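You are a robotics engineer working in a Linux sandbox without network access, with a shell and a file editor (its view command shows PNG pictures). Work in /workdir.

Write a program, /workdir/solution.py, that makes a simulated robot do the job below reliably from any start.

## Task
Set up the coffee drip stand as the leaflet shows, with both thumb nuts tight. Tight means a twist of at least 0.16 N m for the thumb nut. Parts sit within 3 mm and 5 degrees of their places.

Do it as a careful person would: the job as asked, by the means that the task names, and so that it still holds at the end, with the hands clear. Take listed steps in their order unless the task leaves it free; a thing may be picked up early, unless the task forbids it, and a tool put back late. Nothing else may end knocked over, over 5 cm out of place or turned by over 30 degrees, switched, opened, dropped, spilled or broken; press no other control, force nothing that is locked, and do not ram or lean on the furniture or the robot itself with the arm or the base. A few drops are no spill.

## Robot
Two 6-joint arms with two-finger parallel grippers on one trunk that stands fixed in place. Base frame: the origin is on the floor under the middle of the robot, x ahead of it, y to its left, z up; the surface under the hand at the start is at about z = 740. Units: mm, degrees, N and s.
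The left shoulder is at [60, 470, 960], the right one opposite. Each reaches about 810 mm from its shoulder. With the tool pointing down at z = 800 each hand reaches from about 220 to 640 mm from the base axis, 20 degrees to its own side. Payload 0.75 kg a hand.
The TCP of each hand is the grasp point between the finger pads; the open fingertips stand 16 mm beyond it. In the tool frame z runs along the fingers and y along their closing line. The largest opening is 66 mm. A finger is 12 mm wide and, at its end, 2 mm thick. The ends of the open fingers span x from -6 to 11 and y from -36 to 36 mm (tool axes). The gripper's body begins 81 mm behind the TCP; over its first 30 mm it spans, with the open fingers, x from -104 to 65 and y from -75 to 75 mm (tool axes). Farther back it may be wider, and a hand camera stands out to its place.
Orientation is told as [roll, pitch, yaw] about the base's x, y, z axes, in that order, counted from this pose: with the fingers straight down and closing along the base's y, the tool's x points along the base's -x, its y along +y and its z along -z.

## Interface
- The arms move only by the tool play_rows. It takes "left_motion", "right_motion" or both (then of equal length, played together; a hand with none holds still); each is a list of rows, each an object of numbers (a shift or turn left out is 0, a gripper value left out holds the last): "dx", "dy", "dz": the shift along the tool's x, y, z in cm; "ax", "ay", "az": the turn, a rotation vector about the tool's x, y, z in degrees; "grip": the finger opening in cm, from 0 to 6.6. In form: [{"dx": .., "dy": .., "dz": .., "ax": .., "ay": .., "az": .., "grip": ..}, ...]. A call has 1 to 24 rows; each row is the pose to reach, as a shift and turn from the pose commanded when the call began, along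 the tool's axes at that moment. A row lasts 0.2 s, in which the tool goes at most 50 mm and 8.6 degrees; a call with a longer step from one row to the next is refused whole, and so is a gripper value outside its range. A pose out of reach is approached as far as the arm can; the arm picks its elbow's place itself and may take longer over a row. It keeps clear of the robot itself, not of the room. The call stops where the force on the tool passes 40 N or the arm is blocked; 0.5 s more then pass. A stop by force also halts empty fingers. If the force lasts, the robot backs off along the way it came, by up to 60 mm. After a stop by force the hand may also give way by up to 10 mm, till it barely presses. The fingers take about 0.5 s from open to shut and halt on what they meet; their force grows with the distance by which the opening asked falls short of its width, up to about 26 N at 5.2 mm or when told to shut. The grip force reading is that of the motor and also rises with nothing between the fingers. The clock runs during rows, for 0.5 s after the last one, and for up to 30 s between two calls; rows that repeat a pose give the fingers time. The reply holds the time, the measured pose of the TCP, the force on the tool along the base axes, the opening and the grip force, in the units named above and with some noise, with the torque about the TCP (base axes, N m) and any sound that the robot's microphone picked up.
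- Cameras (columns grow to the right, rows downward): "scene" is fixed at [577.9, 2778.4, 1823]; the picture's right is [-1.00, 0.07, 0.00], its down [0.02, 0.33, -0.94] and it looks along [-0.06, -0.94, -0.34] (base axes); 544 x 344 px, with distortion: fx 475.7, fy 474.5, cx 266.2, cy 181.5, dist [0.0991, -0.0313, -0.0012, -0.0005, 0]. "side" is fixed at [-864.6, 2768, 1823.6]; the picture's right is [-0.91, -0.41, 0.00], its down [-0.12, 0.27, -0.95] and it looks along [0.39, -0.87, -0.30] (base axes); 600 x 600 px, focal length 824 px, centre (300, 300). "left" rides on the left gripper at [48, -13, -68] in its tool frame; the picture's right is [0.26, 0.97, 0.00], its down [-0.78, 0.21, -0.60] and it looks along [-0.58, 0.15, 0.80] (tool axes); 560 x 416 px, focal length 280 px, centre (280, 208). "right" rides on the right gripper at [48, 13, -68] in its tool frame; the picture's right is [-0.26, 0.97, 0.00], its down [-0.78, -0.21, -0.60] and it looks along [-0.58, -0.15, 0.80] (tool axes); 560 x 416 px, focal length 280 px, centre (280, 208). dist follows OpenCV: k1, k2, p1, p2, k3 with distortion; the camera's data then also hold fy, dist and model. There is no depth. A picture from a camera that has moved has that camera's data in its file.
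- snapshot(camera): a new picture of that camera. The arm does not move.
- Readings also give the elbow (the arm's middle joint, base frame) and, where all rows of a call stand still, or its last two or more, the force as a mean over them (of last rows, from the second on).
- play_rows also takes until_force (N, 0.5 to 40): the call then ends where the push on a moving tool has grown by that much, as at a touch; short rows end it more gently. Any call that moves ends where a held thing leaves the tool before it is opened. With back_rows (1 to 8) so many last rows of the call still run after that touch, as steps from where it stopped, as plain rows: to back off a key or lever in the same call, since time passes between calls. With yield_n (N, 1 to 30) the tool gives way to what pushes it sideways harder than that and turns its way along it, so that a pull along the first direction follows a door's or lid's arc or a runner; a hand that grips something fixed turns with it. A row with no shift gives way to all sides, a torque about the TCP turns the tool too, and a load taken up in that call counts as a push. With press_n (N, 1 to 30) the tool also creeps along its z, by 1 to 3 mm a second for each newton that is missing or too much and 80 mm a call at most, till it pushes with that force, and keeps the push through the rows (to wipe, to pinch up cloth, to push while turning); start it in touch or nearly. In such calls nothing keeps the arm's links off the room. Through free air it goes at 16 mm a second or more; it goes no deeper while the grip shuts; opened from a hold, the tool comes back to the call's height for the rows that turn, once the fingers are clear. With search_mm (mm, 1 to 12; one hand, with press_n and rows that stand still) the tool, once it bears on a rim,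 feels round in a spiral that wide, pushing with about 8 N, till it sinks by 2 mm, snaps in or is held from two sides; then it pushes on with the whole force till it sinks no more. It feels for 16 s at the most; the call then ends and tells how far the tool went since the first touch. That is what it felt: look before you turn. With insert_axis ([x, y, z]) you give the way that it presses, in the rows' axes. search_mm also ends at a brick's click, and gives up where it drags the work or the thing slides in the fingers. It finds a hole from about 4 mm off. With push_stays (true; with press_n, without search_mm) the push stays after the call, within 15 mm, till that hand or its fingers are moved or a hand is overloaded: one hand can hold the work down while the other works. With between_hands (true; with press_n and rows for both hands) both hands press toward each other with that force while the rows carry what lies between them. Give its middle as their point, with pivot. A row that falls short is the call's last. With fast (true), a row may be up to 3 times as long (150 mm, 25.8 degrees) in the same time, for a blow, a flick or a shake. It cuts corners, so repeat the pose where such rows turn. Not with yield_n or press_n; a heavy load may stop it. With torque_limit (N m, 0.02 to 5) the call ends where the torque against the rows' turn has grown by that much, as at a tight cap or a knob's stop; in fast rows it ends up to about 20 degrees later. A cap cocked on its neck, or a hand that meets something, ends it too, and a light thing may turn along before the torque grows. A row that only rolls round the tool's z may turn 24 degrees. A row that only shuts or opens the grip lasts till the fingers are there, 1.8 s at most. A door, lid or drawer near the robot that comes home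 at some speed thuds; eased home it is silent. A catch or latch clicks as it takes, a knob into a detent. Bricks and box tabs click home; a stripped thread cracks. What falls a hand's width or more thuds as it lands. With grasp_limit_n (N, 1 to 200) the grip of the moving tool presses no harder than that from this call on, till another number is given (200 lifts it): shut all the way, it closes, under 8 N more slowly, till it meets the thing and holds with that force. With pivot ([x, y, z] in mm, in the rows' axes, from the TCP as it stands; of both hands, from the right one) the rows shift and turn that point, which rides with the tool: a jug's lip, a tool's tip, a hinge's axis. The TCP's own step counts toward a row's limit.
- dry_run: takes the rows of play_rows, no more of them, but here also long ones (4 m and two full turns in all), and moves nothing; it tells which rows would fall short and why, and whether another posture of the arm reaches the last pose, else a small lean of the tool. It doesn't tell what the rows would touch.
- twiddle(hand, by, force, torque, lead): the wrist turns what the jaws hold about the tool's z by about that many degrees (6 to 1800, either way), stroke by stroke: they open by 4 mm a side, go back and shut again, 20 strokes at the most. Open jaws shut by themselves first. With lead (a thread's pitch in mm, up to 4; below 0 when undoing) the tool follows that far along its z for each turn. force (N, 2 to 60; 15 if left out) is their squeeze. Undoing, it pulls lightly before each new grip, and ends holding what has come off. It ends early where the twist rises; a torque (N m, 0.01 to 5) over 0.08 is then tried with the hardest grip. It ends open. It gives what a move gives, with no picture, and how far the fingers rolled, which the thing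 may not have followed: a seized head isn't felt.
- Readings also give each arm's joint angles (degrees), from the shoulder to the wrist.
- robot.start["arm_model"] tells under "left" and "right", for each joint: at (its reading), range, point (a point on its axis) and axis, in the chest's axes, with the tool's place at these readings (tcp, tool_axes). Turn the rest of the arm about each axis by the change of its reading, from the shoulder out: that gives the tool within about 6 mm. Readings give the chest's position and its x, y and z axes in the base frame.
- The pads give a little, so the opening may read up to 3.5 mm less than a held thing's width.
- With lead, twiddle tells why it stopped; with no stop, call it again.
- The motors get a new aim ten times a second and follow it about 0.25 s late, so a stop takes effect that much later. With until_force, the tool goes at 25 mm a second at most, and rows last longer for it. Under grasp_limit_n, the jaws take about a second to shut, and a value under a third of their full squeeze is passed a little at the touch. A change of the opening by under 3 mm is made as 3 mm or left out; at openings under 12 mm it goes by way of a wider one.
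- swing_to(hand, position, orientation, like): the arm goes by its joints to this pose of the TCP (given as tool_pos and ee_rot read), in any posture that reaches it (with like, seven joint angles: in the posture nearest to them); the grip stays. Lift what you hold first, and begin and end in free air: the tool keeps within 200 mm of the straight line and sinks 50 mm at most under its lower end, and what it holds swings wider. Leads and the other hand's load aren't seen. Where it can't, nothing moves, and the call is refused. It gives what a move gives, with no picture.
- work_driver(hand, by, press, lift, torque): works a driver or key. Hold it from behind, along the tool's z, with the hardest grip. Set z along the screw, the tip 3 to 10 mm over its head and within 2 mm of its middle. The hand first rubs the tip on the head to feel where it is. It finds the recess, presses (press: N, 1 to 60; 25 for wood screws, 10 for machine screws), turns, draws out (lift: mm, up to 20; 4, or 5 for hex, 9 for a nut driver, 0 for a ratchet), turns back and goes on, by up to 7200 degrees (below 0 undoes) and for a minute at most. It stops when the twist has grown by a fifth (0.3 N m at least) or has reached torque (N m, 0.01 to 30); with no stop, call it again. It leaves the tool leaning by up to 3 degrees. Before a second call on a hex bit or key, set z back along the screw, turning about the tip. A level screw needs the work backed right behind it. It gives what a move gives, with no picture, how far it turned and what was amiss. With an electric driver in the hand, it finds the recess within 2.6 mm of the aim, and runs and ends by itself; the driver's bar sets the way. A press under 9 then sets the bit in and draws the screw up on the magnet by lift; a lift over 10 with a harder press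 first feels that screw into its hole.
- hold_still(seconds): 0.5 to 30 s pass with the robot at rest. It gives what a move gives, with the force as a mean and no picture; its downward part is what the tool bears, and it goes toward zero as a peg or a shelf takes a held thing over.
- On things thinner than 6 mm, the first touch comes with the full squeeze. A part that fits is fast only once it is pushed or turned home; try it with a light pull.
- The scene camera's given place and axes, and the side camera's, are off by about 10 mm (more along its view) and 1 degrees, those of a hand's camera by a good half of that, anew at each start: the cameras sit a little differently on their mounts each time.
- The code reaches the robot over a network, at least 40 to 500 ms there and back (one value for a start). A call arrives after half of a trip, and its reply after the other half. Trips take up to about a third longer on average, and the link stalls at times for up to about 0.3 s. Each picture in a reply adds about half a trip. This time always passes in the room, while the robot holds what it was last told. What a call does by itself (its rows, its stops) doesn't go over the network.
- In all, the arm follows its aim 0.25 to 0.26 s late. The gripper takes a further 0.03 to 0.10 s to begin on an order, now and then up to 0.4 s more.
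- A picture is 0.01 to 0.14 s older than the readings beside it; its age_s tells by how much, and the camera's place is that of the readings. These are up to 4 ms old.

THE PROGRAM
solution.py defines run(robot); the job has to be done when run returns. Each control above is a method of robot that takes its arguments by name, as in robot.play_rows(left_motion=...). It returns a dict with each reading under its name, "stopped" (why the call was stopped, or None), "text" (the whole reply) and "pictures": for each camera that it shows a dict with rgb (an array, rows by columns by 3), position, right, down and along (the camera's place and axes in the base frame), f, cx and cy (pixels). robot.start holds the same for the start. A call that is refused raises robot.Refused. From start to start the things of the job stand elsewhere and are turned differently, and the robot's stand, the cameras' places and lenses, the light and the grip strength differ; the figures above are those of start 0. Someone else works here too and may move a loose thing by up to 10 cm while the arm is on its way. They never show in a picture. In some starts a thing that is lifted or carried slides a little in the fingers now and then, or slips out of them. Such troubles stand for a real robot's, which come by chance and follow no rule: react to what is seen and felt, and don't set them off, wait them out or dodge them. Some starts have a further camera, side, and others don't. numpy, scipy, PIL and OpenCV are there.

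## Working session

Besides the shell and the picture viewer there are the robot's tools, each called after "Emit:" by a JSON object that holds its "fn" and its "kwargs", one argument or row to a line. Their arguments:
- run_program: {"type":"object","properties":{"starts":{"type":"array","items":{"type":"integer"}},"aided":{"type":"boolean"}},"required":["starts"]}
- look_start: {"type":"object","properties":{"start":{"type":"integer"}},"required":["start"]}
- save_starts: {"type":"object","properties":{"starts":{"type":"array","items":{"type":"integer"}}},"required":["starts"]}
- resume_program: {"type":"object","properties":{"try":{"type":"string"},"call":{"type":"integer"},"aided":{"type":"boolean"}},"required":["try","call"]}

Start 0 reads:
t: 0.0
left_tool_pos: [353.5, 223.7, 1047.1]
left_ee_rot: [0.5, 0.5, -0.1]
left_ft_force: [-0.2, 0.0, -0.5]
left_ft_torque: [-0.03, -0.02, 0.02]
left_width: 65.9
left_finger_force: 0.0
left_joint angles: [40.0, 5.1, 0.0, 86.2, -0.1, 89.4, 39.9]
left_elbow: [125.8, 414.9, 1254.0]
right_tool_pos: [283.8, -60.0, 1057.1]
right_ee_rot: [-0.5, 0.4, 0.2]
right_ft_force: [0.2, 0.9, -0.5]
right_ft_torque: [-0.01, 0.03, 0.01]
right_width: 65.9
right_finger_force: 0.0
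right_joint angles: [61.3, 23.1, 0.0, 58.3, 0.1, 99.2, 61.1]
right_elbow: [143.1, -318.0, 1212.1]
chest position: [-0.1, -0.1, 959.9]
chest axes: [[1.0, 0.0, 0.0], [0.0, 1.0, 0.0], [0.0, 0.0, 1.0]]
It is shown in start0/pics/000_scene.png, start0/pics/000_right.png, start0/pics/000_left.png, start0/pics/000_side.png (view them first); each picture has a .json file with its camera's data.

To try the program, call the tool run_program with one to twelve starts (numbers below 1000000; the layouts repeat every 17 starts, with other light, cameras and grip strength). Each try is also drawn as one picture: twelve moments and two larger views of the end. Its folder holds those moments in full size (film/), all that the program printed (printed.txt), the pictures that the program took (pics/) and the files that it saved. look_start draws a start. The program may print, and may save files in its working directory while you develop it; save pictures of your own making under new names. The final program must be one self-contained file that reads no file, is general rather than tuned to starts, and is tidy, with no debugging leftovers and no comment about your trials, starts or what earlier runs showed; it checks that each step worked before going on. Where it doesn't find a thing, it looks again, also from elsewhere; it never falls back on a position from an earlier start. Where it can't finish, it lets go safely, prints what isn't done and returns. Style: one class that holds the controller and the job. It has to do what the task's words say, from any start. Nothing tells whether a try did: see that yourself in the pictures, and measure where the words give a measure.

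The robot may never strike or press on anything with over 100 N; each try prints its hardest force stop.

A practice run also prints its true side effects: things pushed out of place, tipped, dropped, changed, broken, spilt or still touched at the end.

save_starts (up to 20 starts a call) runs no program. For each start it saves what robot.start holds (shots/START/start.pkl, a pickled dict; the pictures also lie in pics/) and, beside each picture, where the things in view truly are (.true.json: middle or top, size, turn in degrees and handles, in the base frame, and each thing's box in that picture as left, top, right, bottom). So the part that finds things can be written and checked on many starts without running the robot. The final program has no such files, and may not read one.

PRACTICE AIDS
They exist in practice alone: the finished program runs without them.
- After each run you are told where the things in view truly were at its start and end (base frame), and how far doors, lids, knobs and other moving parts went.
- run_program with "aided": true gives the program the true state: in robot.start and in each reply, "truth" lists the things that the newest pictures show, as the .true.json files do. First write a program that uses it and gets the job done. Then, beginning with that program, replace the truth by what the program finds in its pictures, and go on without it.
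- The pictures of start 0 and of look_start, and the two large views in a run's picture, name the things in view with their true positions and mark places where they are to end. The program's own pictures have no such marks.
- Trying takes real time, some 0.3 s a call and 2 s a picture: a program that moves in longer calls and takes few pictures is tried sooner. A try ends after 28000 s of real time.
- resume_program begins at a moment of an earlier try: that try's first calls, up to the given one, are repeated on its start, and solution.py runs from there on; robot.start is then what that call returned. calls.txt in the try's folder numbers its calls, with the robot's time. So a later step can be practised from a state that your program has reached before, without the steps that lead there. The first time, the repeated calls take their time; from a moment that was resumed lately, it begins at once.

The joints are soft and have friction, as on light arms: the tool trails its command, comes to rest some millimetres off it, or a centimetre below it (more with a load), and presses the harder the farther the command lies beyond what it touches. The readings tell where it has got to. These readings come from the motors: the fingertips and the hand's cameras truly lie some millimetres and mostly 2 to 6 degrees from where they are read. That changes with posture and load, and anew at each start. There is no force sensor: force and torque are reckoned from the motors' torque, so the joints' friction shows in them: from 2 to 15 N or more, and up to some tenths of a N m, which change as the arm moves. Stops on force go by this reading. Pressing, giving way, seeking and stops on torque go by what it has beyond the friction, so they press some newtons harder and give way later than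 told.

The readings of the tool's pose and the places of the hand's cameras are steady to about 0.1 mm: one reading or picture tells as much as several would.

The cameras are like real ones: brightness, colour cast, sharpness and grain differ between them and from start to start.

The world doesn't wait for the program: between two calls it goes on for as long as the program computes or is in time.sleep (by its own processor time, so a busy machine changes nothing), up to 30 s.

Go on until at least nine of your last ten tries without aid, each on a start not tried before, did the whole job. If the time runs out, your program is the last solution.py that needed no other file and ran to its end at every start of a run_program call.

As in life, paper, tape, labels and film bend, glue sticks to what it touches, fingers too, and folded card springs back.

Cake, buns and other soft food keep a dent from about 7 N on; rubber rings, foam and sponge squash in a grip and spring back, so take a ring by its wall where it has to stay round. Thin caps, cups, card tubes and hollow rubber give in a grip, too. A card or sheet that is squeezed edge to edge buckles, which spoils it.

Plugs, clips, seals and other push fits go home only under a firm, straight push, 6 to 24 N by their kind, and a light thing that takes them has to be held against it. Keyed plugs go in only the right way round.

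```bash
cd /workdir; ls -laR . | head -50; for f in start0/pics/*.json; do echo $f; cat $f; echo; done; nproc; free -g; python3 -c "import cv2, numpy, scipy; print(cv2.__version__, numpy.__version__, scipy.__version__)"
```

```text
.:
total 16
drwxr-xr-x  4 agent agent 4096 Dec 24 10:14 .
drwxr-xr-x 22 root  root  4096 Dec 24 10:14 ..
drwxr-xr-x  2 agent agent 4096 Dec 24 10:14 pics
drwxr-xr-x  3 agent agent 4096 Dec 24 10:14 start0

./pics:
total 8
drwxr-xr-x 2 agent agent 4096 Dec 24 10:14 .
drwxr-xr-x 4 agent agent 4096 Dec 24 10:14 ..

./start0:
total 12
drwxr-xr-x 3 agent agent 4096 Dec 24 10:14 .
drwxr-xr-x 4 agent agent 4096 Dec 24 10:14 ..
drwxr-xr-x 2 agent agent 4096 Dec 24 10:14 pics

./start0/pics:
total 1512
drwxr-xr-x 2 agent agent   4096 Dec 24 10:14 .
drwxr-xr-x 3 agent agent   4096 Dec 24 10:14 ..
-rw-r--r-- 1 agent agent    194 Jan  1  1970 000_left.json
-rw-r--r-- 1 agent agent 367062 Jan  1  1970 000_left.png
-rw-r--r-- 1 agent agent    196 Jan  1  1970 000_right.json
-rw-r--r-- 1 agent agent 319565 Jan  1  1970 000_right.png
-rw-r--r-- 1 agent agent    276 Jan  1  1970 000_scene.json
-rw-r--r-- 1 agent agent 255495 Jan  1  1970 000_scene.png
-rw-r--r-- 1 agent agent    195 Jan  1  1970 000_side.json
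-rw-r--r-- 1 agent agent 569861 Jan  1  1970 000_side.png
start0/pics/000_left.json
{"position": [305.9, 210.4, 1115.5], "right": [-0.2535, 0.9672, 0.011], "down": [0.781, 0.1979, 0.5924], "along": [0.5708, 0.1588, -0.8056], "f": 279.8, "cx": 280.0, "cy": 208.0, "age_s": 0.106}
start0/pics/000_right.json
{"position": [237.1, -45.4, 1125.5], "right": [0.2532, 0.9673, -0.0092], "down": [0.78, -0.1985, 0.5935], "along": [0.5723, -0.1574, -0.8047], "f": 279.8, "cx": 280.0, "cy": 208.0, "age_s": 0.128}
start0/pics/000_scene.json
{"position": [577.9, 2778.4, 1823.0], "right": [-0.9977, 0.0675, 0.0], "down": [0.0226, 0.3349, -0.942], "along": [-0.0636, -0.9398, -0.3357], "f": 475.7, "cx": 266.2, "cy": 181.5, "fy": 474.5, "dist": [0.0991, -0.0313, -0.0012, -0.0005, 0], "model": "radial", "age_s": 0.106}
start0/pics/000_side.json
{"position": [-864.6, 2768.0, 1823.6], "right": [-0.9132, -0.4075, 0.0], "down": [-0.1223, 0.274, -0.9539], "along": [0.3887, -0.8711, -0.3], "f": 824.2, "cx": 300.0, "cy": 300.0, "age_s": 0.128}
2
               total        used        free      shared  buff/cache   available
Mem:               3           0           3           0           0           3
Swap:              0           0           0
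4.12.0 2.3.5 1.16.1
```

View /workdir/start0/pics/000_scene.png

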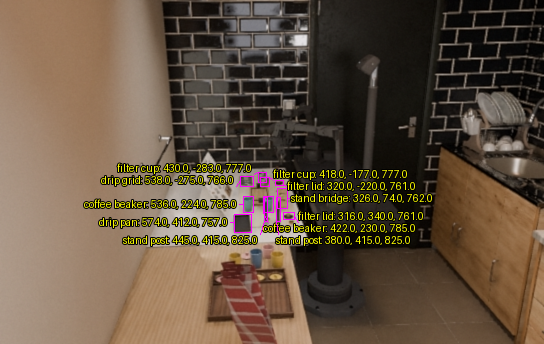

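View /workdir/start0/pics/000_right.png

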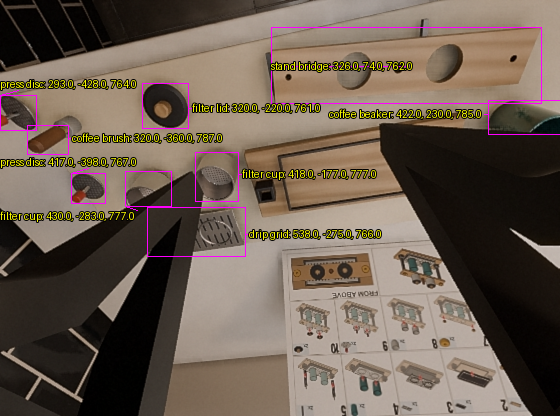

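View /workdir/start0/pics/000_left.png

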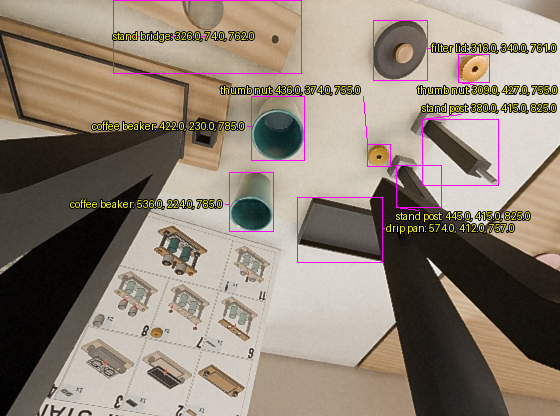

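View /workdir/start0/pics/000_side.png

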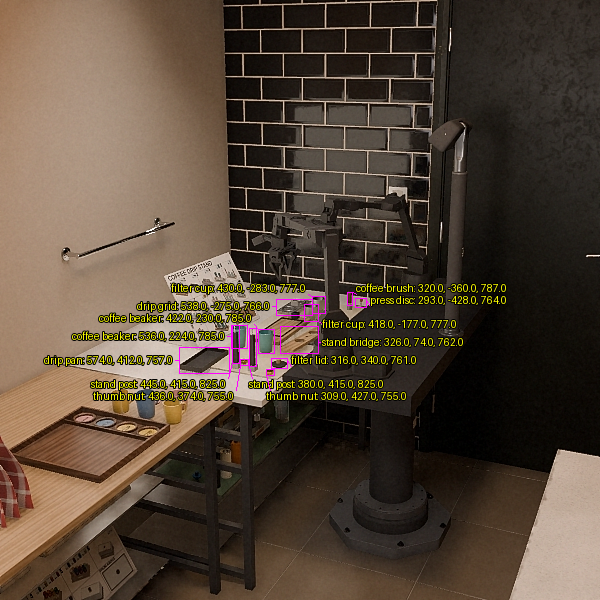

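Emit:
{"fn": "save_starts", "kwargs": {
  "starts": [0,1,2,3,4,5,6,7,8,9,10,11,12,13,14,15,16]
}}

```text
shots/0: start.pkl, pics/000_scene.true.json, pics/000_right.true.json, pics/000_left.true.json, pics/000_side.true.json
shots/1: start.pkl, pics/000_scene.true.json, pics/000_right.true.json, pics/000_left.true.json, pics/000_side.true.json
shots/2: start.pkl, pics/000_scene.true.json, pics/000_right.true.json, pics/000_left.true.json, pics/000_side.true.json
shots/3: start.pkl, pics/000_scene.true.json, pics/000_right.true.json, pics/000_left.true.json, pics/000_side.true.json
shots/4: start.pkl, pics/000_scene.true.json, pics/000_right.true.json, pics/000_left.true.json, pics/000_side.true.json
shots/5: start.pkl, pics/000_scene.true.json, pics/000_right.true.json, pics/000_left.true.json, pics/000_side.true.json
shots/6: start.pkl, pics/000_scene.true.json, pics/000_right.true.json, pics/000_left.true.json, pics/000_side.true.json
shots/7: start.pkl, pics/000_scene.true.json, pics/000_right.true.json, pics/000_left.true.json, pics/000_side.true.json
shots/8: start.pkl, pics/000_scene.true.json, pics/000_right.true.json, pics/000_left.true.json, pics/000_side.true.json
shots/9: start.pkl, pics/000_scene.true.json, pics/000_right.true.json, pics/000_left.true.json, pics/000_side.true.json
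shots/10: start.pkl, pics/000_scene.true.json, pics/000_right.true.json, pics/000_left.true.json, pics/000_side.true.json
shots/11: start.pkl, pics/000_scene.true.json, pics/000_right.true.json, pics/000_left.true.json, pics/000_side.true.json
shots/12: start.pkl, pics/000_scene.true.json, pics/000_right.true.json, pics/000_left.true.json, pics/000_side.true.json
shots/13: start.pkl, pics/000_scene.true.json, pics/000_right.true.json, pics/000_left.true.json, pics/000_side.true.json
shots/14: start.pkl, pics/000_scene.true.json, pics/000_right.true.json, pics/000_left.true.json, pics/000_side.true.json
shots/15: start.pkl, pics/000_scene.true.json, pics/000_right.true.json, pics/000_left.true.json, pics/000_side.true.json
shots/16: start.pkl, pics/000_scene.true.json, pics/000_right.true.json, pics/000_left.true.json, pics/000_side.true.json
```

```bash
cd /workdir; ls -la shots/0 shots/0/pics; cat shots/0/pics/000_scene.true.json; echo; cat shots/0/pics/000_right.true.json; echo; python3 -c "
import pickle
d=pickle.load(open('shots/0/start.pkl','rb'))
for k,v in d.items():
    if k=='pictures':
        for c,p in v.items(): print(c,{a:(b.shape if a=='rgb' else b) for a,b in p.items()})
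    else: print(k,':',v)
"
```

```text
shots/0:
total 2988
drwxr-xr-x  3 agent agent    4096 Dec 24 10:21 .
drwxr-xr-x 19 agent agent    4096 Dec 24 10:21 ..
drwxr-xr-x  2 agent agent    4096 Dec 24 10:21 pics
-rw-r--r--  1 agent agent 3044243 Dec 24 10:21 start.pkl

shots/0/pics:
total 1520
drwxr-xr-x 2 agent agent   4096 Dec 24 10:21 .
drwxr-xr-x 3 agent agent   4096 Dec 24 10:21 ..
-rw-r--r-- 1 agent agent    194 Jan  1  1970 000_left.json
-rw-r--r-- 1 agent agent 367363 Jan  1  1970 000_left.png
-rw-r--r-- 1 agent agent   2537 Jan  1  1970 000_left.true.json
-rw-r--r-- 1 agent agent    196 Jan  1  1970 000_right.json
-rw-r--r-- 1 agent agent 312992 Jan  1  1970 000_right.png
-rw-r--r-- 1 agent agent   2536 Jan  1  1970 000_right.true.json
-rw-r--r-- 1 agent agent    276 Jan  1  1970 000_scene.json
-rw-r--r-- 1 agent agent 248288 Jan  1  1970 000_scene.png
-rw-r--r-- 1 agent agent   2603 Jan  1  1970 000_scene.true.json
-rw-r--r-- 1 agent agent    195 Jan  1  1970 000_side.json
-rw-r--r-- 1 agent agent 578924 Jan  1  1970 000_side.png
-rw-r--r-- 1 agent agent   2690 Jan  1  1970 000_side.true.json
{"time_s": 0.0, "things": [{"name": "drip pan", "centre": [574.0, 412.0, 757.0], "size": [196.0, 90.0, 18.0], "yaw": 91.0, "tilt": 0, "foot_top_z": [748.0, 766.0], "box": [234, 214, 251, 232]}, {"name": "drip grid", "centre": [538.0, -275.0, 766.0], "size": [188.0, 82.0, 36.0], "yaw": -90.0, "tilt": 0, "foot_top_z": [748.0, 784.0], "box": [240, 176, 253, 186]}, {"name": "stand bridge", "centre": [326.0, 74.0, 762.0], "size": [296.0, 58.0, 12.0], "yaw": -96.0, "tilt": 0, "foot_top_z": [756.0, 768.0], "box": [277, 188, 287, 208]}, {"name": "coffee brush", "centre": [320.0, -360.0, 787.0], "size": [18.0, 18.0, 78.0], "yaw": -90.0, "tilt": 0, "foot_top_z": [748.0, 826.0]}, {"name":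 "coffee beaker", "centre": [422.0, 230.0, 785.0], "size": [58.0, 58.0, 75.0], "yaw": -90.0, "tilt": 0, "foot_top_z": [748.0, 823.0], "box": [263, 196, 273, 212]}, {"name": "filter cup", "centre": [418.0, -177.0, 777.0], "size": [56.0, 56.0, 58.0], "yaw": 87.0, "tilt": 0, "foot_top_z": [748.0, 806.0], "box": [260, 177, 269, 186]}, {"name": "press disc", "centre": [417.0, -398.0, 767.0], "size": [48.0, 48.0, 38.0], "yaw": -103.0, "tilt": 0, "foot_top_z": [748.0, 786.0]}, {"name": "filter lid", "centre": [320.0, -220.0, 761.0], "size": [58.0, 58.0, 26.0], "yaw": 55.0, "tilt": 0, "foot_top_z": [748.0, 774.0], "box": [275, 180, 283, 185]}, {"name": "stand post", "centre": [380.0, 415.0, 825.0], "size": [16.0, 16.0, 154.0], "yaw": -90.0, "tilt": 0, "foot_top_z": [748.0, 902.0], "box": [276, 197, 280, 221]}, {"name": "coffee beaker", "centre": [536.0, 224.0, 785.0], "size": [58.0, 58.0, 75.0], "yaw": 86.0, "tilt": 0, "foot_top_z": [748.0, 823.0], "box": [243, 196, 253, 212]}, {"name": "filter cup", "centre": [430.0, -283.0, 777.0], "size": [56.0, 56.0, 58.0], "yaw": -90.0, "tilt": 0, "foot_top_z": [748.0, 806.0], "box": [258, 172, 266, 182]}, {"name": "press disc", "centre": [293.0, -428.0, 764.0], "size": [48.0, 48.0, 38.0], "yaw": -179.0, "tilt": 15, "foot_top_z": [740.0, 789.0]}, {"name": "filter lid", "centre": [316.0, 340.0, 761.0], "size": [58.0, 58.0, 26.0], "yaw": -166.0, "tilt": 0, "foot_top_z": [748.0, 774.0], "box": [283, 212, 294, 219]}, {"name": "stand post", "centre": [445.0, 415.0, 825.0], "size": [16.0, 16.0, 154.0], "yaw": -90.0, "tilt": 0, "foot_top_z": [748.0, 902.0], "box": [264, 197, 267, 221]}, {"name": "thumb nut", "centre": [309.0, 427.0, 755.0], "size": [28.0, 28.0, 15.0], "yaw": -130.0, "tilt": 0, "foot_top_z": [748.0, 763.0]}, {"name": "thumb nut", "centre":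 [436.0, 374.0, 755.0], "size": [28.0, 28.0, 15.0], "yaw": 176.0, "tilt": 0, "foot_top_z": [748.0, 763.0]}]}
{"time_s": 0.0, "things": [{"name": "drip pan", "centre": [574.0, 412.0, 757.0], "size": [196.0, 90.0, 18.0], "yaw": 91.0, "tilt": 0, "foot_top_z": [748.0, 766.0]}, {"name": "drip grid", "centre": [538.0, -275.0, 766.0], "size": [188.0, 82.0, 36.0], "yaw": -90.0, "tilt": 0, "foot_top_z": [748.0, 784.0], "box": [147, 207, 245, 256]}, {"name": "stand bridge", "centre": [326.0, 74.0, 762.0], "size": [296.0, 58.0, 12.0], "yaw": -96.0, "tilt": 0, "foot_top_z": [756.0, 768.0], "box": [271, 27, 541, 103]}, {"name": "coffee brush", "centre": [320.0, -360.0, 787.0], "size": [18.0, 18.0, 78.0], "yaw": -90.0, "tilt": 0, "foot_top_z": [748.0, 826.0], "box": [27, 125, 68, 154]}, {"name": "coffee beaker", "centre": [422.0, 230.0, 785.0], "size": [58.0, 58.0, 75.0], "yaw": -90.0, "tilt": 0, "foot_top_z": [748.0, 823.0], "box": [488, 100, 560, 134]}, {"name": "filter cup", "centre": [418.0, -177.0, 777.0], "size": [56.0, 56.0, 58.0], "yaw": 87.0, "tilt": 0, "foot_top_z": [748.0, 806.0], "box": [195, 152, 238, 201]}, {"name": "press disc", "centre": [417.0, -398.0, 767.0], "size": [48.0, 48.0, 38.0], "yaw": -103.0, "tilt": 0, "foot_top_z": [748.0, 786.0], "box": [71, 173, 105, 203]}, {"name": "filter lid", "centre": [320.0, -220.0, 761.0], "size": [58.0, 58.0, 26.0], "yaw": 55.0, "tilt": 0, "foot_top_z": [748.0, 774.0], "box": [142, 83, 188, 128]}, {"name": "stand post", "centre": [380.0, 415.0, 825.0], "size": [16.0, 16.0, 154.0], "yaw": -90.0, "tilt": 0, "foot_top_z": [748.0, 902.0]}, {"name": "coffee beaker", "centre": [536.0, 224.0, 785.0], "size": [58.0, 58.0, 75.0], "yaw": 86.0, "tilt": 0, "foot_top_z": [748.0, 823.0]}, {"name": "filter cup", "centre": [430.0, -283.0, 777.0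], "size": [56.0, 56.0, 58.0], "yaw": -90.0, "tilt": 0, "foot_top_z": [748.0, 806.0], "box": [125, 171, 171, 206]}, {"name": "press disc", "centre": [293.0, -428.0, 764.0], "size": [48.0, 48.0, 38.0], "yaw": -179.0, "tilt": 15, "foot_top_z": [740.0, 789.0], "box": [0, 95, 36, 130]}, {"name": "filter lid", "centre": [316.0, 340.0, 761.0], "size": [58.0, 58.0, 26.0], "yaw": -166.0, "tilt": 0, "foot_top_z": [748.0, 774.0]}, {"name": "stand post", "centre": [445.0, 415.0, 825.0], "size": [16.0, 16.0, 154.0], "yaw": -90.0, "tilt": 0, "foot_top_z": [748.0, 902.0]}, {"name": "thumb nut", "centre": [309.0, 427.0, 755.0], "size": [28.0, 28.0, 15.0], "yaw": -130.0, "tilt": 0, "foot_top_z": [748.0, 763.0]}, {"name": "thumb nut", "centre": [436.0, 374.0, 755.0], "size": [28.0, 28.0, 15.0], "yaw": 176.0, "tilt": 0, "foot_top_z": [748.0, 763.0]}]}
stopped : None
text : t: 0.0
left_tool_pos: [353.5, 223.7, 1047.1]
left_ee_rot: [0.5, 0.5, -0.1]
left_ft_force: [-0.2, 0.0, -0.5]
left_ft_torque: [-0.03, -0.02, 0.02]
left_width: 65.9
left_finger_force: 0.0
left_joint angles: [40.0, 5.1, 0.0, 86.2, -0.1, 89.4, 39.9]
left_elbow: [125.8, 414.9, 1254.0]
right_tool_pos: [283.8, -60.0, 1057.1]
right_ee_rot: [-0.5, 0.4, 0.2]
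right_ft_force: [0.2, 0.9, -0.5]
right_ft_torque: [-0.01, 0.03, 0.01]
right_width: 65.9
right_finger_force: 0.0
right_joint angles: [61.3, 23.1, 0.0, 58.3, 0.1, 99.2, 61.1]
right_elbow: [143.1, -318.0, 1212.1]
chest position: [-0.1, -0.1, 959.9]
chest axes: [[1.0, 0.0, 0.0], [0.0, 1.0, 0.0], [0.0, 0.0, 1.0]]
t : 0.0
left_tool_pos : [353.5, 223.7, 1047.1]
left_ee_rot : [0.5, 0.5, -0.1]
left_ft_force : [-0.2, 0.0, -0.5]
left_ft_torque : [-0.03, -0.02, 0.02]
left_width : 65.9
left_finger_force : 0.0
left_joint angles : [40.0, 5.1, 0.0, 86.2, -0.1, 89.4, 39.9]
left_elbow : [125.8, 414.9, 1254.0]
right_tool_pos : [283.8, -60.0, 1057.1]
right_ee_rot : [-0.5, 0.4, 0.2]
right_ft_force : [0.2, 0.9, -0.5]
right_ft_torque : [-0.01, 0.03, 0.01]
right_width : 65.9
right_finger_force : 0.0
right_joint angles : [61.3, 23.1, 0.0, 58.3, 0.1, 99.2, 61.1]
right_elbow : [143.1, -318.0, 1212.1]
chest position : [-0.1, -0.1, 959.9]
chest axes : [[1.0, 0.0, 0.0], [0.0, 1.0, 0.0], [0.0, 0.0, 1.0]]
scene {'position': array([ 577.9, 2778.4, 1823. ]), 'right': array([-0.9977,  0.0675,  0.    ]), 'down': array([ 0.0226,  0.3349, -0.942 ]), 'along': array([-0.0636, -0.9398, -0.3357]), 'f': 475.7, 'cx': 266.2, 'cy': 181.5, 'fy': 474.5, 'dist': array([ 0.0991, -0.0313, -0.0012, -0.0005,  0.    ]), 'model': 'radial', 'age_s': 0.106, 'rgb': (344, 544, 3)}
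right {'position': array([ 237.1,  -45.4, 1125.5]), 'right': array([ 0.2532,  0.9673, -0.0092]), 'down': array([ 0.78  , -0.1985,  0.5935]), 'along': array([ 0.5723, -0.1574, -0.8047]), 'f': 279.8, 'cx': 280.0, 'cy': 208.0, 'age_s': 0.128, 'rgb': (416, 560, 3)}
left {'position': array([ 305.9,  210.4, 1115.5]), 'right': array([-0.2535,  0.9672,  0.011 ]), 'down': array([0.781 , 0.1979, 0.5924]), 'along': array([ 0.5708,  0.1588, -0.8056]), 'f': 279.8, 'cx': 280.0, 'cy': 208.0, 'age_s': 0.106, 'rgb': (416, 560, 3)}
side {'position': array([-864.6, 2768. , 1823.6]), 'right': array([-0.9132, -0.4075,  0.    ]), 'down': array([-0.1223,  0.274 , -0.9539]), 'along': array([ 0.3887, -0.8711, -0.3   ]), 'f': 824.2, 'cx': 300.0, 'cy': 300.0, 'age_s': 0.128, 'rgb': (600, 600, 3)}
arm_model : {'left': {'at': [40.02, 5.07, 0.0, 86.23, -0.06, 89.4, 39.86], 'range': [[-175.0, 175.0], [-104.0, 70.0], [0.0, 0.0], [2.0, 178.0], [-175.0, 175.0], [-105.0, 126.0], [-175.0, 175.0]], 'point': [[60.0, 470.0, -48.0], [60.0, 470.0, 0.0], [60.0, 470.0, 0.0], [125.7, 414.8, 293.6], [278.8, 286.2, 289.0], [355.4, 221.9, 286.8], [354.5, 222.9, 182.0]], 'axis': [[0.0, 0.0, -1.0], [0.6431, 0.7658, 0.0], [0.0, 0.0, 0.0], [0.6431, 0.7658, 0.0], [-0.7656, 0.6429, 0.0227], [0.6431, 0.7658, 0.001], [0.0087, -0.0087, 0.9999]], 'slides': [False, False, False, False, False, False, False], 'tcp': [353.7, 223.7, 87.0], 'tool_axes': [[-1.0, 0.0019, 0.008], [0.002, 1.0, 0.0087], [-0.0079, 0.0087, -0.9999]]}, 'right': {'at': [61.33, 23.15, 0.0, 58.34, 0.1, 99.16, 61.12], 'range': [[-175.0, 175.0], [-104.0, 70.0], [0.0, 0.0], [2.0, 178.0], [-175.0, 175.0], [-105.0, 126.0], [-175.0, 175.0]], 'point': [[60.0, -470.0, -48.1], [60.0, -470.0, 0.0], [60.0, -470.0, 0.0], [142.8, -318.5, 252.4], [237.7, -144.9, 282.0], [285.2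, -58.2, 296.9], [284.4, -59.1, 192.1]], 'axis': [[0.0, 0.0, 1.0], [-0.8774, 0.4797, 0.0], [0.0, 0.0, 0.0], [-0.8774, 0.4797, 0.0], [0.4744, 0.8678, 0.1481], [-0.8776, 0.4795, 0.0018], [-0.007, -0.0091, -0.9999]], 'slides': [False, False, False, False, False, False, False], 'tcp': [283.8, -60.0, 97.1], 'tool_axes': [[-1.0, -0.0031, 0.0062], [-0.0032, 1.0, -0.009], [-0.0062, -0.0091, -0.9999]]}}
```

```bash
cd /workdir; cat > /tmp/ls.py <<'E'
import json,pickle,glob
import numpy as np
for s in range(17):
    d=pickle.load(open(f'shots/{s}/start.pkl','rb'))
    print('START',s,d['left_tool_pos'],d['left_ee_rot'],d['right_tool_pos'],d['right_ee_rot'],list(d['pictures']),d['chest position'], d['pictures']['left']['f'], d['pictures']['left']['rgb'].shape, 'dist' in d['pictures']['left'])
    T={}
    for f in glob.glob(f'shots/{s}/pics/*.true.json'):
        for t in json.load(open(f))['things']:
            T[(t['name'],tuple(t['centre']))]=t
    for k in sorted(T):
        t=T[k]; print('   ',t['name'],t['centre'],t['size'],t['yaw'],t['tilt'],t['foot_top_z'], {a:b for a,b in t.items() if a not in ('name','centre','size','yaw','tilt','foot_top_z','box')} or '')
E
python3 /tmp/ls.py | head -150
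```

```text
START 0 [353.5, 223.7, 1047.1] [0.5, 0.5, -0.1] [283.8, -60.0, 1057.1] [-0.5, 0.4, 0.2] ['scene', 'right', 'left', 'side'] [-0.1, -0.1, 959.9] 279.8 (416, 560, 3) False
    coffee beaker [422.0, 230.0, 785.0] [58.0, 58.0, 75.0] -90.0 0 [748.0, 823.0] 
    coffee beaker [536.0, 224.0, 785.0] [58.0, 58.0, 75.0] 86.0 0 [748.0, 823.0] 
    coffee brush [320.0, -360.0, 787.0] [18.0, 18.0, 78.0] -90.0 0 [748.0, 826.0] 
    drip grid [538.0, -275.0, 766.0] [188.0, 82.0, 36.0] -90.0 0 [748.0, 784.0] 
    drip pan [574.0, 412.0, 757.0] [196.0, 90.0, 18.0] 91.0 0 [748.0, 766.0] 
    filter cup [418.0, -177.0, 777.0] [56.0, 56.0, 58.0] 87.0 0 [748.0, 806.0] 
    filter cup [430.0, -283.0, 777.0] [56.0, 56.0, 58.0] -90.0 0 [748.0, 806.0] 
    filter lid [316.0, 340.0, 761.0] [58.0, 58.0, 26.0] -166.0 0 [748.0, 774.0] 
    filter lid [320.0, -220.0, 761.0] [58.0, 58.0, 26.0] 55.0 0 [748.0, 774.0] 
    press disc [293.0, -428.0, 764.0] [48.0, 48.0, 38.0] -179.0 15 [740.0, 789.0] 
    press disc [417.0, -398.0, 767.0] [48.0, 48.0, 38.0] -103.0 0 [748.0, 786.0] 
    stand bridge [326.0, 74.0, 762.0] [296.0, 58.0, 12.0] -96.0 0 [756.0, 768.0] 
    stand post [380.0, 415.0, 825.0] [16.0, 16.0, 154.0] -90.0 0 [748.0, 902.0] 
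    stand post [445.0, 415.0, 825.0] [16.0, 16.0, 154.0] -90.0 0 [748.0, 902.0] 
    thumb nut [309.0, 427.0, 755.0] [28.0, 28.0, 15.0] -130.0 0 [748.0, 763.0] 
    thumb nut [436.0, 374.0, 755.0] [28.0, 28.0, 15.0] 176.0 0 [748.0, 763.0] 
START 1 [339.2, 245.1, 1063.1] [0.2, 0.6, 0.0] [289.1, -19.1, 1042.1] [-0.7, 0.4, 0.1] ['scene', 'right', 'left', 'side'] [-0.1, 0.0, 959.9] 279.8 (416, 560, 3) False
    coffee beaker [508.0, 239.0, 785.0] [58.0, 58.0, 75.0] -70.0 0 [748.0, 823.0] 
    coffee beaker [510.0, 348.0, 785.0] [58.0, 58.0, 75.0] 26.0 0 [748.0, 823.0] 
    coffee brush [420.0, -360.0, 787.0] [18.0, 18.0, 78.0] -90.0 0 [748.0, 826.0] 
    drip grid [638.0, -275.0, 766.0] [188.0, 82.0, 36.0] -90.0 0 [748.0, 784.0] 
    drip pan [673.0, 364.0, 757.0] [196.0, 90.0, 18.0] 160.0 0 [748.0, 766.0] 
    filter cup [530.0, -283.0, 777.0] [56.0, 56.0, 58.0] -90.0 0 [748.0, 806.0] 
    filter cup [530.0, -195.0, 777.0] [56.0, 56.0, 58.0] -90.0 0 [748.0, 806.0] 
    filter lid [372.0, 434.0, 759.0] [58.0, 58.0, 26.0] -128.0 15 [738.0, 779.0] 
    filter lid [440.0, -275.0, 761.0] [58.0, 58.0, 26.0] -90.0 0 [748.0, 774.0] 
    press disc [436.0, -206.0, 767.0] [48.0, 48.0, 38.0] 85.0 0 [748.0, 786.0] 
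    press disc [486.0, -408.0, 767.0] [48.0, 48.0, 38.0] 162.0 0 [748.0, 786.0] 
    stand bridge [392.0, 31.0, 762.0] [296.0, 58.0, 12.0] -90.0 0 [756.0, 768.0] 
    stand post [480.0, 415.0, 825.0] [16.0, 16.0, 154.0] -90.0 0 [748.0, 902.0] 
    stand post [545.0, 415.0, 825.0] [16.0, 16.0, 154.0] -90.0 0 [748.0, 902.0] 
    thumb nut [361.0, 256.0, 749.0] [28.0, 28.0, 15.0] 120.0 11 [738.0, 760.0] 
    thumb nut [652.0, 167.0, 755.0] [28.0, 28.0, 15.0] -151.0 0 [748.0, 763.0] 
START 2 [322.3, 147.6, 1008.4] [0.5, 0.4, 0.0] [342.6, -87.8, 998.9] [-0.6, 0.4, 0.1] ['scene', 'right', 'left', 'side'] [-0.2, 0.0, 959.8] 279.8 (416, 560, 3) False
    coffee beaker [382.0, 343.0, 785.0] [58.0, 58.0, 75.0] 87.0 0 [748.0, 823.0] 
    coffee beaker [514.0, 199.0, 785.0] [58.0, 58.0, 75.0] -100.0 0 [748.0, 823.0] 
    coffee brush [420.0, -410.0, 787.0] [18.0, 18.0, 78.0] -90.0 0 [748.0, 826.0] 
    drip grid [638.0, -325.0, 766.0] [188.0, 82.0, 36.0] -90.0 0 [748.0, 784.0] 
    drip pan [632.0, 255.0, 757.0] [196.0, 90.0, 18.0] -90.0 0 [748.0, 766.0] 
    filter cup [482.0, -349.0, 777.0] [56.0, 56.0, 58.0] 154.0 0 [748.0, 806.0] 
    filter cup [607.0, -484.0, 773.0] [56.0, 56.0, 58.0] -171.0 16 [736.0, 810.0] 
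    filter lid [376.0, 248.0, 761.0] [58.0, 58.0, 26.0] -81.0 0 [748.0, 774.0] 
    filter lid [482.0, -441.0, 761.0] [58.0, 58.0, 26.0] -74.0 0 [748.0, 774.0] 
    press disc [363.0, -316.0, 766.0] [48.0, 48.0, 38.0] -91.0 19 [740.0, 792.0] 
    press disc [534.0, -249.0, 767.0] [48.0, 48.0, 38.0] 13.0 0 [748.0, 786.0] 
    stand bridge [418.0, -35.0, 762.0] [296.0, 58.0, 12.0] -90.0 0 [756.0, 768.0] 
    stand post [480.0, 365.0, 825.0] [16.0, 16.0, 154.0] -90.0 0 [748.0, 902.0] 
    stand post [545.0, 365.0, 825.0] [16.0, 16.0, 154.0] -90.0 0 [748.0, 902.0] 
    thumb nut [360.0, 163.0, 749.0] [28.0, 28.0, 15.0] 126.0 11 [738.0, 760.0] 
    thumb nut [419.0, 158.0, 755.0] [28.0, 28.0, 15.0] -135.0 0 [748.0, 763.0] 
START 3 [349.0, 230.9, 1088.5] [0.4, 0.3, -0.1] [349.6, -51.7, 995.7] [-0.6, 0.5, 0.2] ['scene', 'right', 'left', 'side'] [0.1, -0.0, 960.0] 279.8 (416, 560, 3) False
    coffee beaker [422.0, 230.0, 785.0] [58.0, 58.0, 75.0] -90.0 0 [748.0, 823.0] 
    coffee beaker [422.0, 320.0, 785.0] [58.0, 58.0, 75.0] -90.0 0 [748.0, 823.0] 
    coffee brush [320.0, -360.0, 787.0] [18.0, 18.0, 78.0] -90.0 0 [748.0, 826.0] 
    drip grid [538.0, -275.0, 766.0] [188.0, 82.0, 36.0] -90.0 0 [748.0, 784.0] 
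    drip pan [532.0, 305.0, 757.0] [196.0, 90.0, 18.0] -90.0 0 [748.0, 766.0] 
    filter cup [430.0, -283.0, 777.0] [56.0, 56.0, 58.0] -90.0 0 [748.0, 806.0] 
    filter cup [430.0, -195.0, 777.0] [56.0, 56.0, 58.0] -90.0 0 [748.0, 806.0] 
    filter lid [288.0, -271.0, 761.0] [58.0, 58.0, 26.0] -55.0 0 [748.0, 774.0] 
    filter lid [299.0, 422.0, 761.0] [58.0, 58.0, 26.0] -107.0 0 [748.0, 774.0] 
    press disc [340.0, -190.0, 767.0] [48.0, 48.0, 38.0] -90.0 0 [748.0, 786.0] 
    press disc [383.0, -404.0, 767.0] [48.0, 48.0, 38.0] -161.0 0 [748.0, 786.0] 
    stand bridge [318.0, 15.0, 762.0] [296.0, 58.0, 12.0] -90.0 0 [756.0, 768.0] 
    stand post [380.0, 415.0, 825.0] [16.0, 16.0, 154.0] -90.0 0 [748.0, 902.0] 
    stand post [445.0, 415.0, 825.0] [16.0, 16.0, 154.0] -90.0 0 [748.0, 902.0] 
    thumb nut [282.0, 283.0, 755.0] [28.0, 28.0, 15.0] 145.0 0 [748.0, 763.0] 
    thumb nut [305.0, 226.0, 755.0] [28.0, 28.0, 15.0] 39.0 0 [748.0, 763.0] 
START 4 [372.1, 191.4, 1011.5] [0.5, 0.5, -0.1] [337.2, -106.3, 991.9] [-0.6, 0.5, 0.1] ['scene', 'right', 'left', 'side'] [0.0, 0.0, 960.1] 279.8 (416, 560, 3) False
    coffee beaker [472.0, 130.0, 785.0] [58.0, 58.0, 75.0] -90.0 0 [748.0, 823.0] 
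    coffee beaker [494.0, 242.0, 785.0] [58.0, 58.0, 75.0] -179.0 0 [748.0, 823.0] 
    coffee brush [370.0, -460.0, 787.0] [18.0, 18.0, 78.0] -90.0 0 [748.0, 826.0] 
    drip grid [588.0, -375.0, 766.0] [188.0, 82.0, 36.0] -90.0 0 [748.0, 784.0] 
    drip pan [582.0, 205.0, 757.0] [196.0, 90.0, 18.0] -90.0 0 [748.0, 766.0] 
    filter cup [452.0, -464.0, 777.0] [56.0, 56.0, 58.0] 102.0 0 [748.0, 806.0] 
    filter cup [480.0, -295.0, 777.0] [56.0, 56.0, 58.0] -90.0 0 [748.0, 806.0] 
    filter lid [366.0, -371.0, 761.0] [58.0, 58.0, 26.0] 180.0 0 [748.0, 774.0] 
    filter lid [378.0, 250.0, 761.0] [58.0, 58.0, 26.0] -90.0 0 [748.0, 774.0] 
    press disc [336.0, -286.0, 767.0] [48.0, 48.0, 38.0] -158.0 0 [748.0, 786.0] 
    press disc [546.0, -524.0, 765.0] [48.0, 48.0, 38.0] -114.0 17 [737.0, 792.0] 
    stand bridge [368.0, -85.0, 762.0] [296.0, 58.0, 12.0] -90.0 0 [756.0, 768.0] 
    stand post [430.0, 315.0, 825.0] [16.0, 16.0, 154.0] -90.0 0 [748.0, 902.0] 
    stand post [495.0, 315.0, 825.0] [16.0, 16.0, 154.0] -90.0 0 [748.0, 902.0] 
    thumb nut [308.0, 303.0, 754.0] [28.0, 28.0, 15.0] -89.0 90 [736.0, 771.0] 
    thumb nut [582.0, 356.0, 749.0] [28.0, 28.0, 15.0] -85.0 10 [739.0, 759.0] 
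START 5 [378.3, 296.8, 1072.6] [0.3, 0.5, -0.1] [346.0, -73.0, 963.5] [-0.7, 0.5, 0.1] ['scene', 'right', 'left', 'side'] [-0.0, -0.1, 959.8] 279.8 (416, 560, 3) False
    coffee beaker [343.0, 390.0, 785.0] [58.0, 58.0, 75.0] 119.0 0 [748.0, 823.0] 
    coffee beaker [556.0, 178.0, 785.0] [58.0, 58.0, 75.0] -159.0 0 [748.0, 823.0] 
    coffee brush [370.0, -410.0, 787.0] [18.0, 18.0, 78.0] -90.0 0 [748.0, 826.0] 
    drip grid [645.0, -381.0, 762.0] [188.0, 82.0, 36.0] -176.0 3 [740.0, 784.0] 
    drip pan [653.0, 352.0, 756.0] [196.0, 90.0, 18.0] -50.0 4 [740.0, 772.0] 
    filter cup [480.0, -333.0, 777.0] [56.0, 56.0, 58.0] -90.0 0 [748.0, 806.0] 
    filter cup [584.0, -280.0, 777.0] [56.0, 56.0, 58.0] 139.0 0 [748.0, 806.0] 
    filter lid [358.0, -340.0, 761.0] [58.0, 58.0, 26.0] 59.0 0 [748.0, 774.0] 
    filter lid [378.0, 300.0, 761.0] [58.0, 58.0, 26.0] -90.0 0 [748.0, 774.0] 
    press disc [322.0, -251.0, 767.0] [48.0, 48.0, 38.0] -77.0 0 [748.0, 786.0] 
    press disc [432.0, -454.0, 767.0] [48.0, 48.0, 38.0] -126.0 0 [748.0, 786.0] 
    stand bridge [355.0, -53.0, 762.0] [296.0, 58.0, 12.0] 87.0 0 [756.0, 768.0] 
    stand post [430.0, 365.0, 825.0] [16.0, 16.0, 154.0] -90.0 0 [748.0, 902.0] 
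    stand post [495.0, 365.0, 825.0] [16.0, 16.0, 154.0] -90.0 0 [748.0, 902.0] 
    thumb nut [311.0, 315.0, 749.0] [28.0, 28.0, 15.0] 64.0 11 [738.0, 760.0] 
    thumb nut [339.0, 174.0, 755.0] [28.0, 28.0, 15.0] 33.0 0 [748.0, 763.0] 
START 6 [323.8, 144.4, 1028.8] [0.6, 0.4, 0.0] [330.9, -126.9, 1055.2] [-0.4, 0.4, 0.1] ['scene', 'right', 'left', 'side'] [-0.1, 0.0, 960.1] 279.8 (416, 560, 3) False
    coffee beaker [443.0, 394.0, 785.0] [58.0, 58.0, 75.0] 123.0 0 [748.0, 823.0] 
    coffee beaker [574.0, 195.0, 785.0] [58.0, 58.0, 75.0] 91.0 0 [748.0, 823.0] 
    coffee brush [470.0, -410.0, 787.0] [18.0, 18.0, 78.0] -90.0 0 [748.0, 826.0] 
    drip grid [747.0, -361.0, 762.0] [188.0, 82.0, 36.0] -125.0 3 [740.0, 784.0] 
    drip pan [682.0, 255.0, 757.0] [196.0, 90.0, 18.0] -90.0 0 [748.0, 766.0] 
    filter cup [580.0, -333.0, 777.0] [56.0, 56.0, 58.0] -90.0 0 [748.0, 806.0] 
    filter cup [580.0, -245.0, 777.0] [56.0, 56.0, 58.0] -90.0 0 [748.0, 806.0] 
    filter lid [456.0, 260.0, 761.0] [58.0, 58.0, 26.0] -80.0 0 [748.0, 774.0] 
    filter lid [490.0, -325.0, 761.0] [58.0, 58.0, 26.0] -90.0 0 [748.0, 774.0] 
    press disc [451.0, -235.0, 767.0] [48.0, 48.0, 38.0] -102.0 0 [748.0, 786.0] 
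    press disc [463.0, -478.0, 764.0] [48.0, 48.0, 38.0] -134.0 15 [737.0, 791.0] 
    stand bridge [468.0, -35.0, 762.0] [296.0, 58.0, 12.0] -90.0 0 [756.0, 768.0] 
    stand post [530.0, 365.0, 825.0] [16.0, 16.0, 154.0] -90.0 0 [748.0, 902.0] 
    stand post [595.0, 365.0, 825.0] [16.0, 16.0, 154.0] -90.0 0 [748.0, 902.0] 
    thumb nut [413.0, 148.0, 753.0] [28.0, 28.0, 15.0] -87.0 59 [734.0, 771.0] 
    thumb nut [501.0, 152.0, 755.0] [28.0, 28.0, 15.0] -49.0 0 [748.0, 763.0] 
START 7 [385.7, 261.7, 1020.3] [0.4, 0.5, 0.0] [346.9, -66.1, 998.2] [-0.6, 0.6, 0.1] ['scene', 'right', 'left', 'side'] [-0.0, -0.1, 960.1] 279.8 (416, 560, 3) False
    coffee beaker [450.0, 289.0, 785.0] [58.0, 58.0, 75.0] -176.0 0 [748.0, 823.0] 
    coffee beaker [549.0, 174.0, 785.0] [58.0, 58.0, 75.0] -100.0 0 [748.0, 823.0] 
    coffee brush [370.0, -410.0, 787.0] [18.0, 18.0, 78.0] -90.0 0 [748.0, 826.0] 
    drip grid [588.0, -325.0, 766.0] [188.0, 82.0, 36.0] -90.0 0 [748.0, 784.0] 
    drip pan [634.0, 381.0, 757.0] [196.0, 90.0, 18.0] 124.0 0 [748.0, 766.0] 
    filter cup [418.0, -242.0, 777.0] [56.0, 56.0, 58.0] -135.0 0 [748.0, 806.0] 
    filter cup [483.0, -348.0, 777.0] [56.0, 56.0, 58.0] -102.0 0 [748.0, 806.0] 
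    filter lid [340.0, 409.0, 758.0] [58.0, 58.0, 26.0] -147.0 13 [736.0, 780.0] 
    filter lid [390.0, -325.0, 761.0] [58.0, 58.0, 26.0] -90.0 0 [748.0, 774.0] 
    press disc [335.0, -250.0, 767.0] [48.0, 48.0, 38.0] 79.0 0 [748.0, 786.0] 
    press disc [379.0, -472.0, 766.0] [48.0, 48.0, 38.0] -124.0 20 [736.0, 795.0] 
    stand bridge [368.0, -35.0, 762.0] [296.0, 58.0, 12.0] -90.0 0 [756.0, 768.0] 
    stand post [430.0, 365.0, 825.0] [16.0, 16.0, 154.0] -90.0 0 [748.0, 902.0] 
    stand post [495.0, 365.0, 825.0] [16.0, 16.0, 154.0] -90.0 0 [748.0, 902.0] 
    thumb nut [321.0, 188.0, 755.0] [28.0, 28.0, 15.0] 50.0 0 [748.0, 763.0] 
    thumb nut [363.0, 315.0, 755.0] [28.0, 28.0, 15.0] -71.0 0 [748.0, 763.0] 
START 8 [405.2, 286.9, 1043.7] [0.4, 0.6, -0.1] [282.6, -65.4, 1061.0] [-0.6, 0.3, 0.0] ['scene', 'right', 'left', 'side'] [-0.1, -0.1, 959.9] 279.8 (416, 560, 3) False
    coffee beaker [362.0, 415.0, 782.0] [58.0, 58.0, 75.0] 1.0 14 [738.0, 825.0] 
    coffee beaker [471.0, 204.0, 785.0] [58.0, 58.0, 75.0] 92.0 0 [748.0, 823.0] 
    coffee brush [370.0, -410.0, 787.0] [18.0, 18.0, 78.0] -90.0 0 [748.0, 826.0] 
    drip grid [588.0, -325.0, 766.0] [188.0, 82.0, 36.0] -90.0 0 [748.0, 784.0] 
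    drip pan [605.0, 306.0, 757.0] [196.0, 90.0, 18.0] 60.0 0 [748.0, 766.0] 
    filter cup [480.0, -245.0, 777.0] [56.0, 56.0, 58.0] -90.0 0 [748.0, 806.0] 
    filter cup [497.0, -335.0, 777.0] [56.0, 56.0, 58.0] 4.0 0 [748.0, 806.0] 
    filter lid [348.0, 295.0, 761.0] [58.0, 58.0, 26.0] -15.0 0 [748.0, 774.0] 
    filter lid [352.0, -351.0, 761.0] [58.0, 58.0, 26.0] -12.0 0 [748.0, 774.0] 
    press disc [361.0, -244.0, 767.0] [48.0, 48.0, 38.0] -92.0 0 [748.0, 786.0] 
    press disc [433.0, -412.0, 767.0] [48.0, 48.0, 38.0] -29.0 0 [748.0, 786.0] 
    stand bridge [352.0, -15.0, 762.0] [296.0, 58.0, 12.0] -100.0 0 [756.0, 768.0] 
    stand post [430.0, 365.0, 825.0] [16.0, 16.0, 154.0] -90.0 0 [748.0, 902.0] Traceback (most recent call last):
  File "/tmp/ls.py", line 11, in <module>
    t=T[k]; print('   ',t['name'],t['centre'],t['size'],t['yaw'],t['tilt'],t['foot_top_z'], {a:b for a,b in t.items() if a not in ('name','centre','size','yaw','tilt','foot_top_z','box')} or '')
            ~~~~~^^^^^^^^^^^^^^^^^^^^^^^^^^^^^^^^^^^^^^^^^^^^^^^^^^^^^^^^^^^^^^^^^^^^^^^^^^^^^^^^^^^^^^^^^^^^^^^^^^^^^^^^^^^^^^^^^^^^^^^^^^^^^^^^^^^^^^^^^^^^^^^^^^^^^^^^^^^^^^^^^^^^^^^^^^^^^^^^^
BrokenPipeError: [Errno 32] Broken pipe
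```

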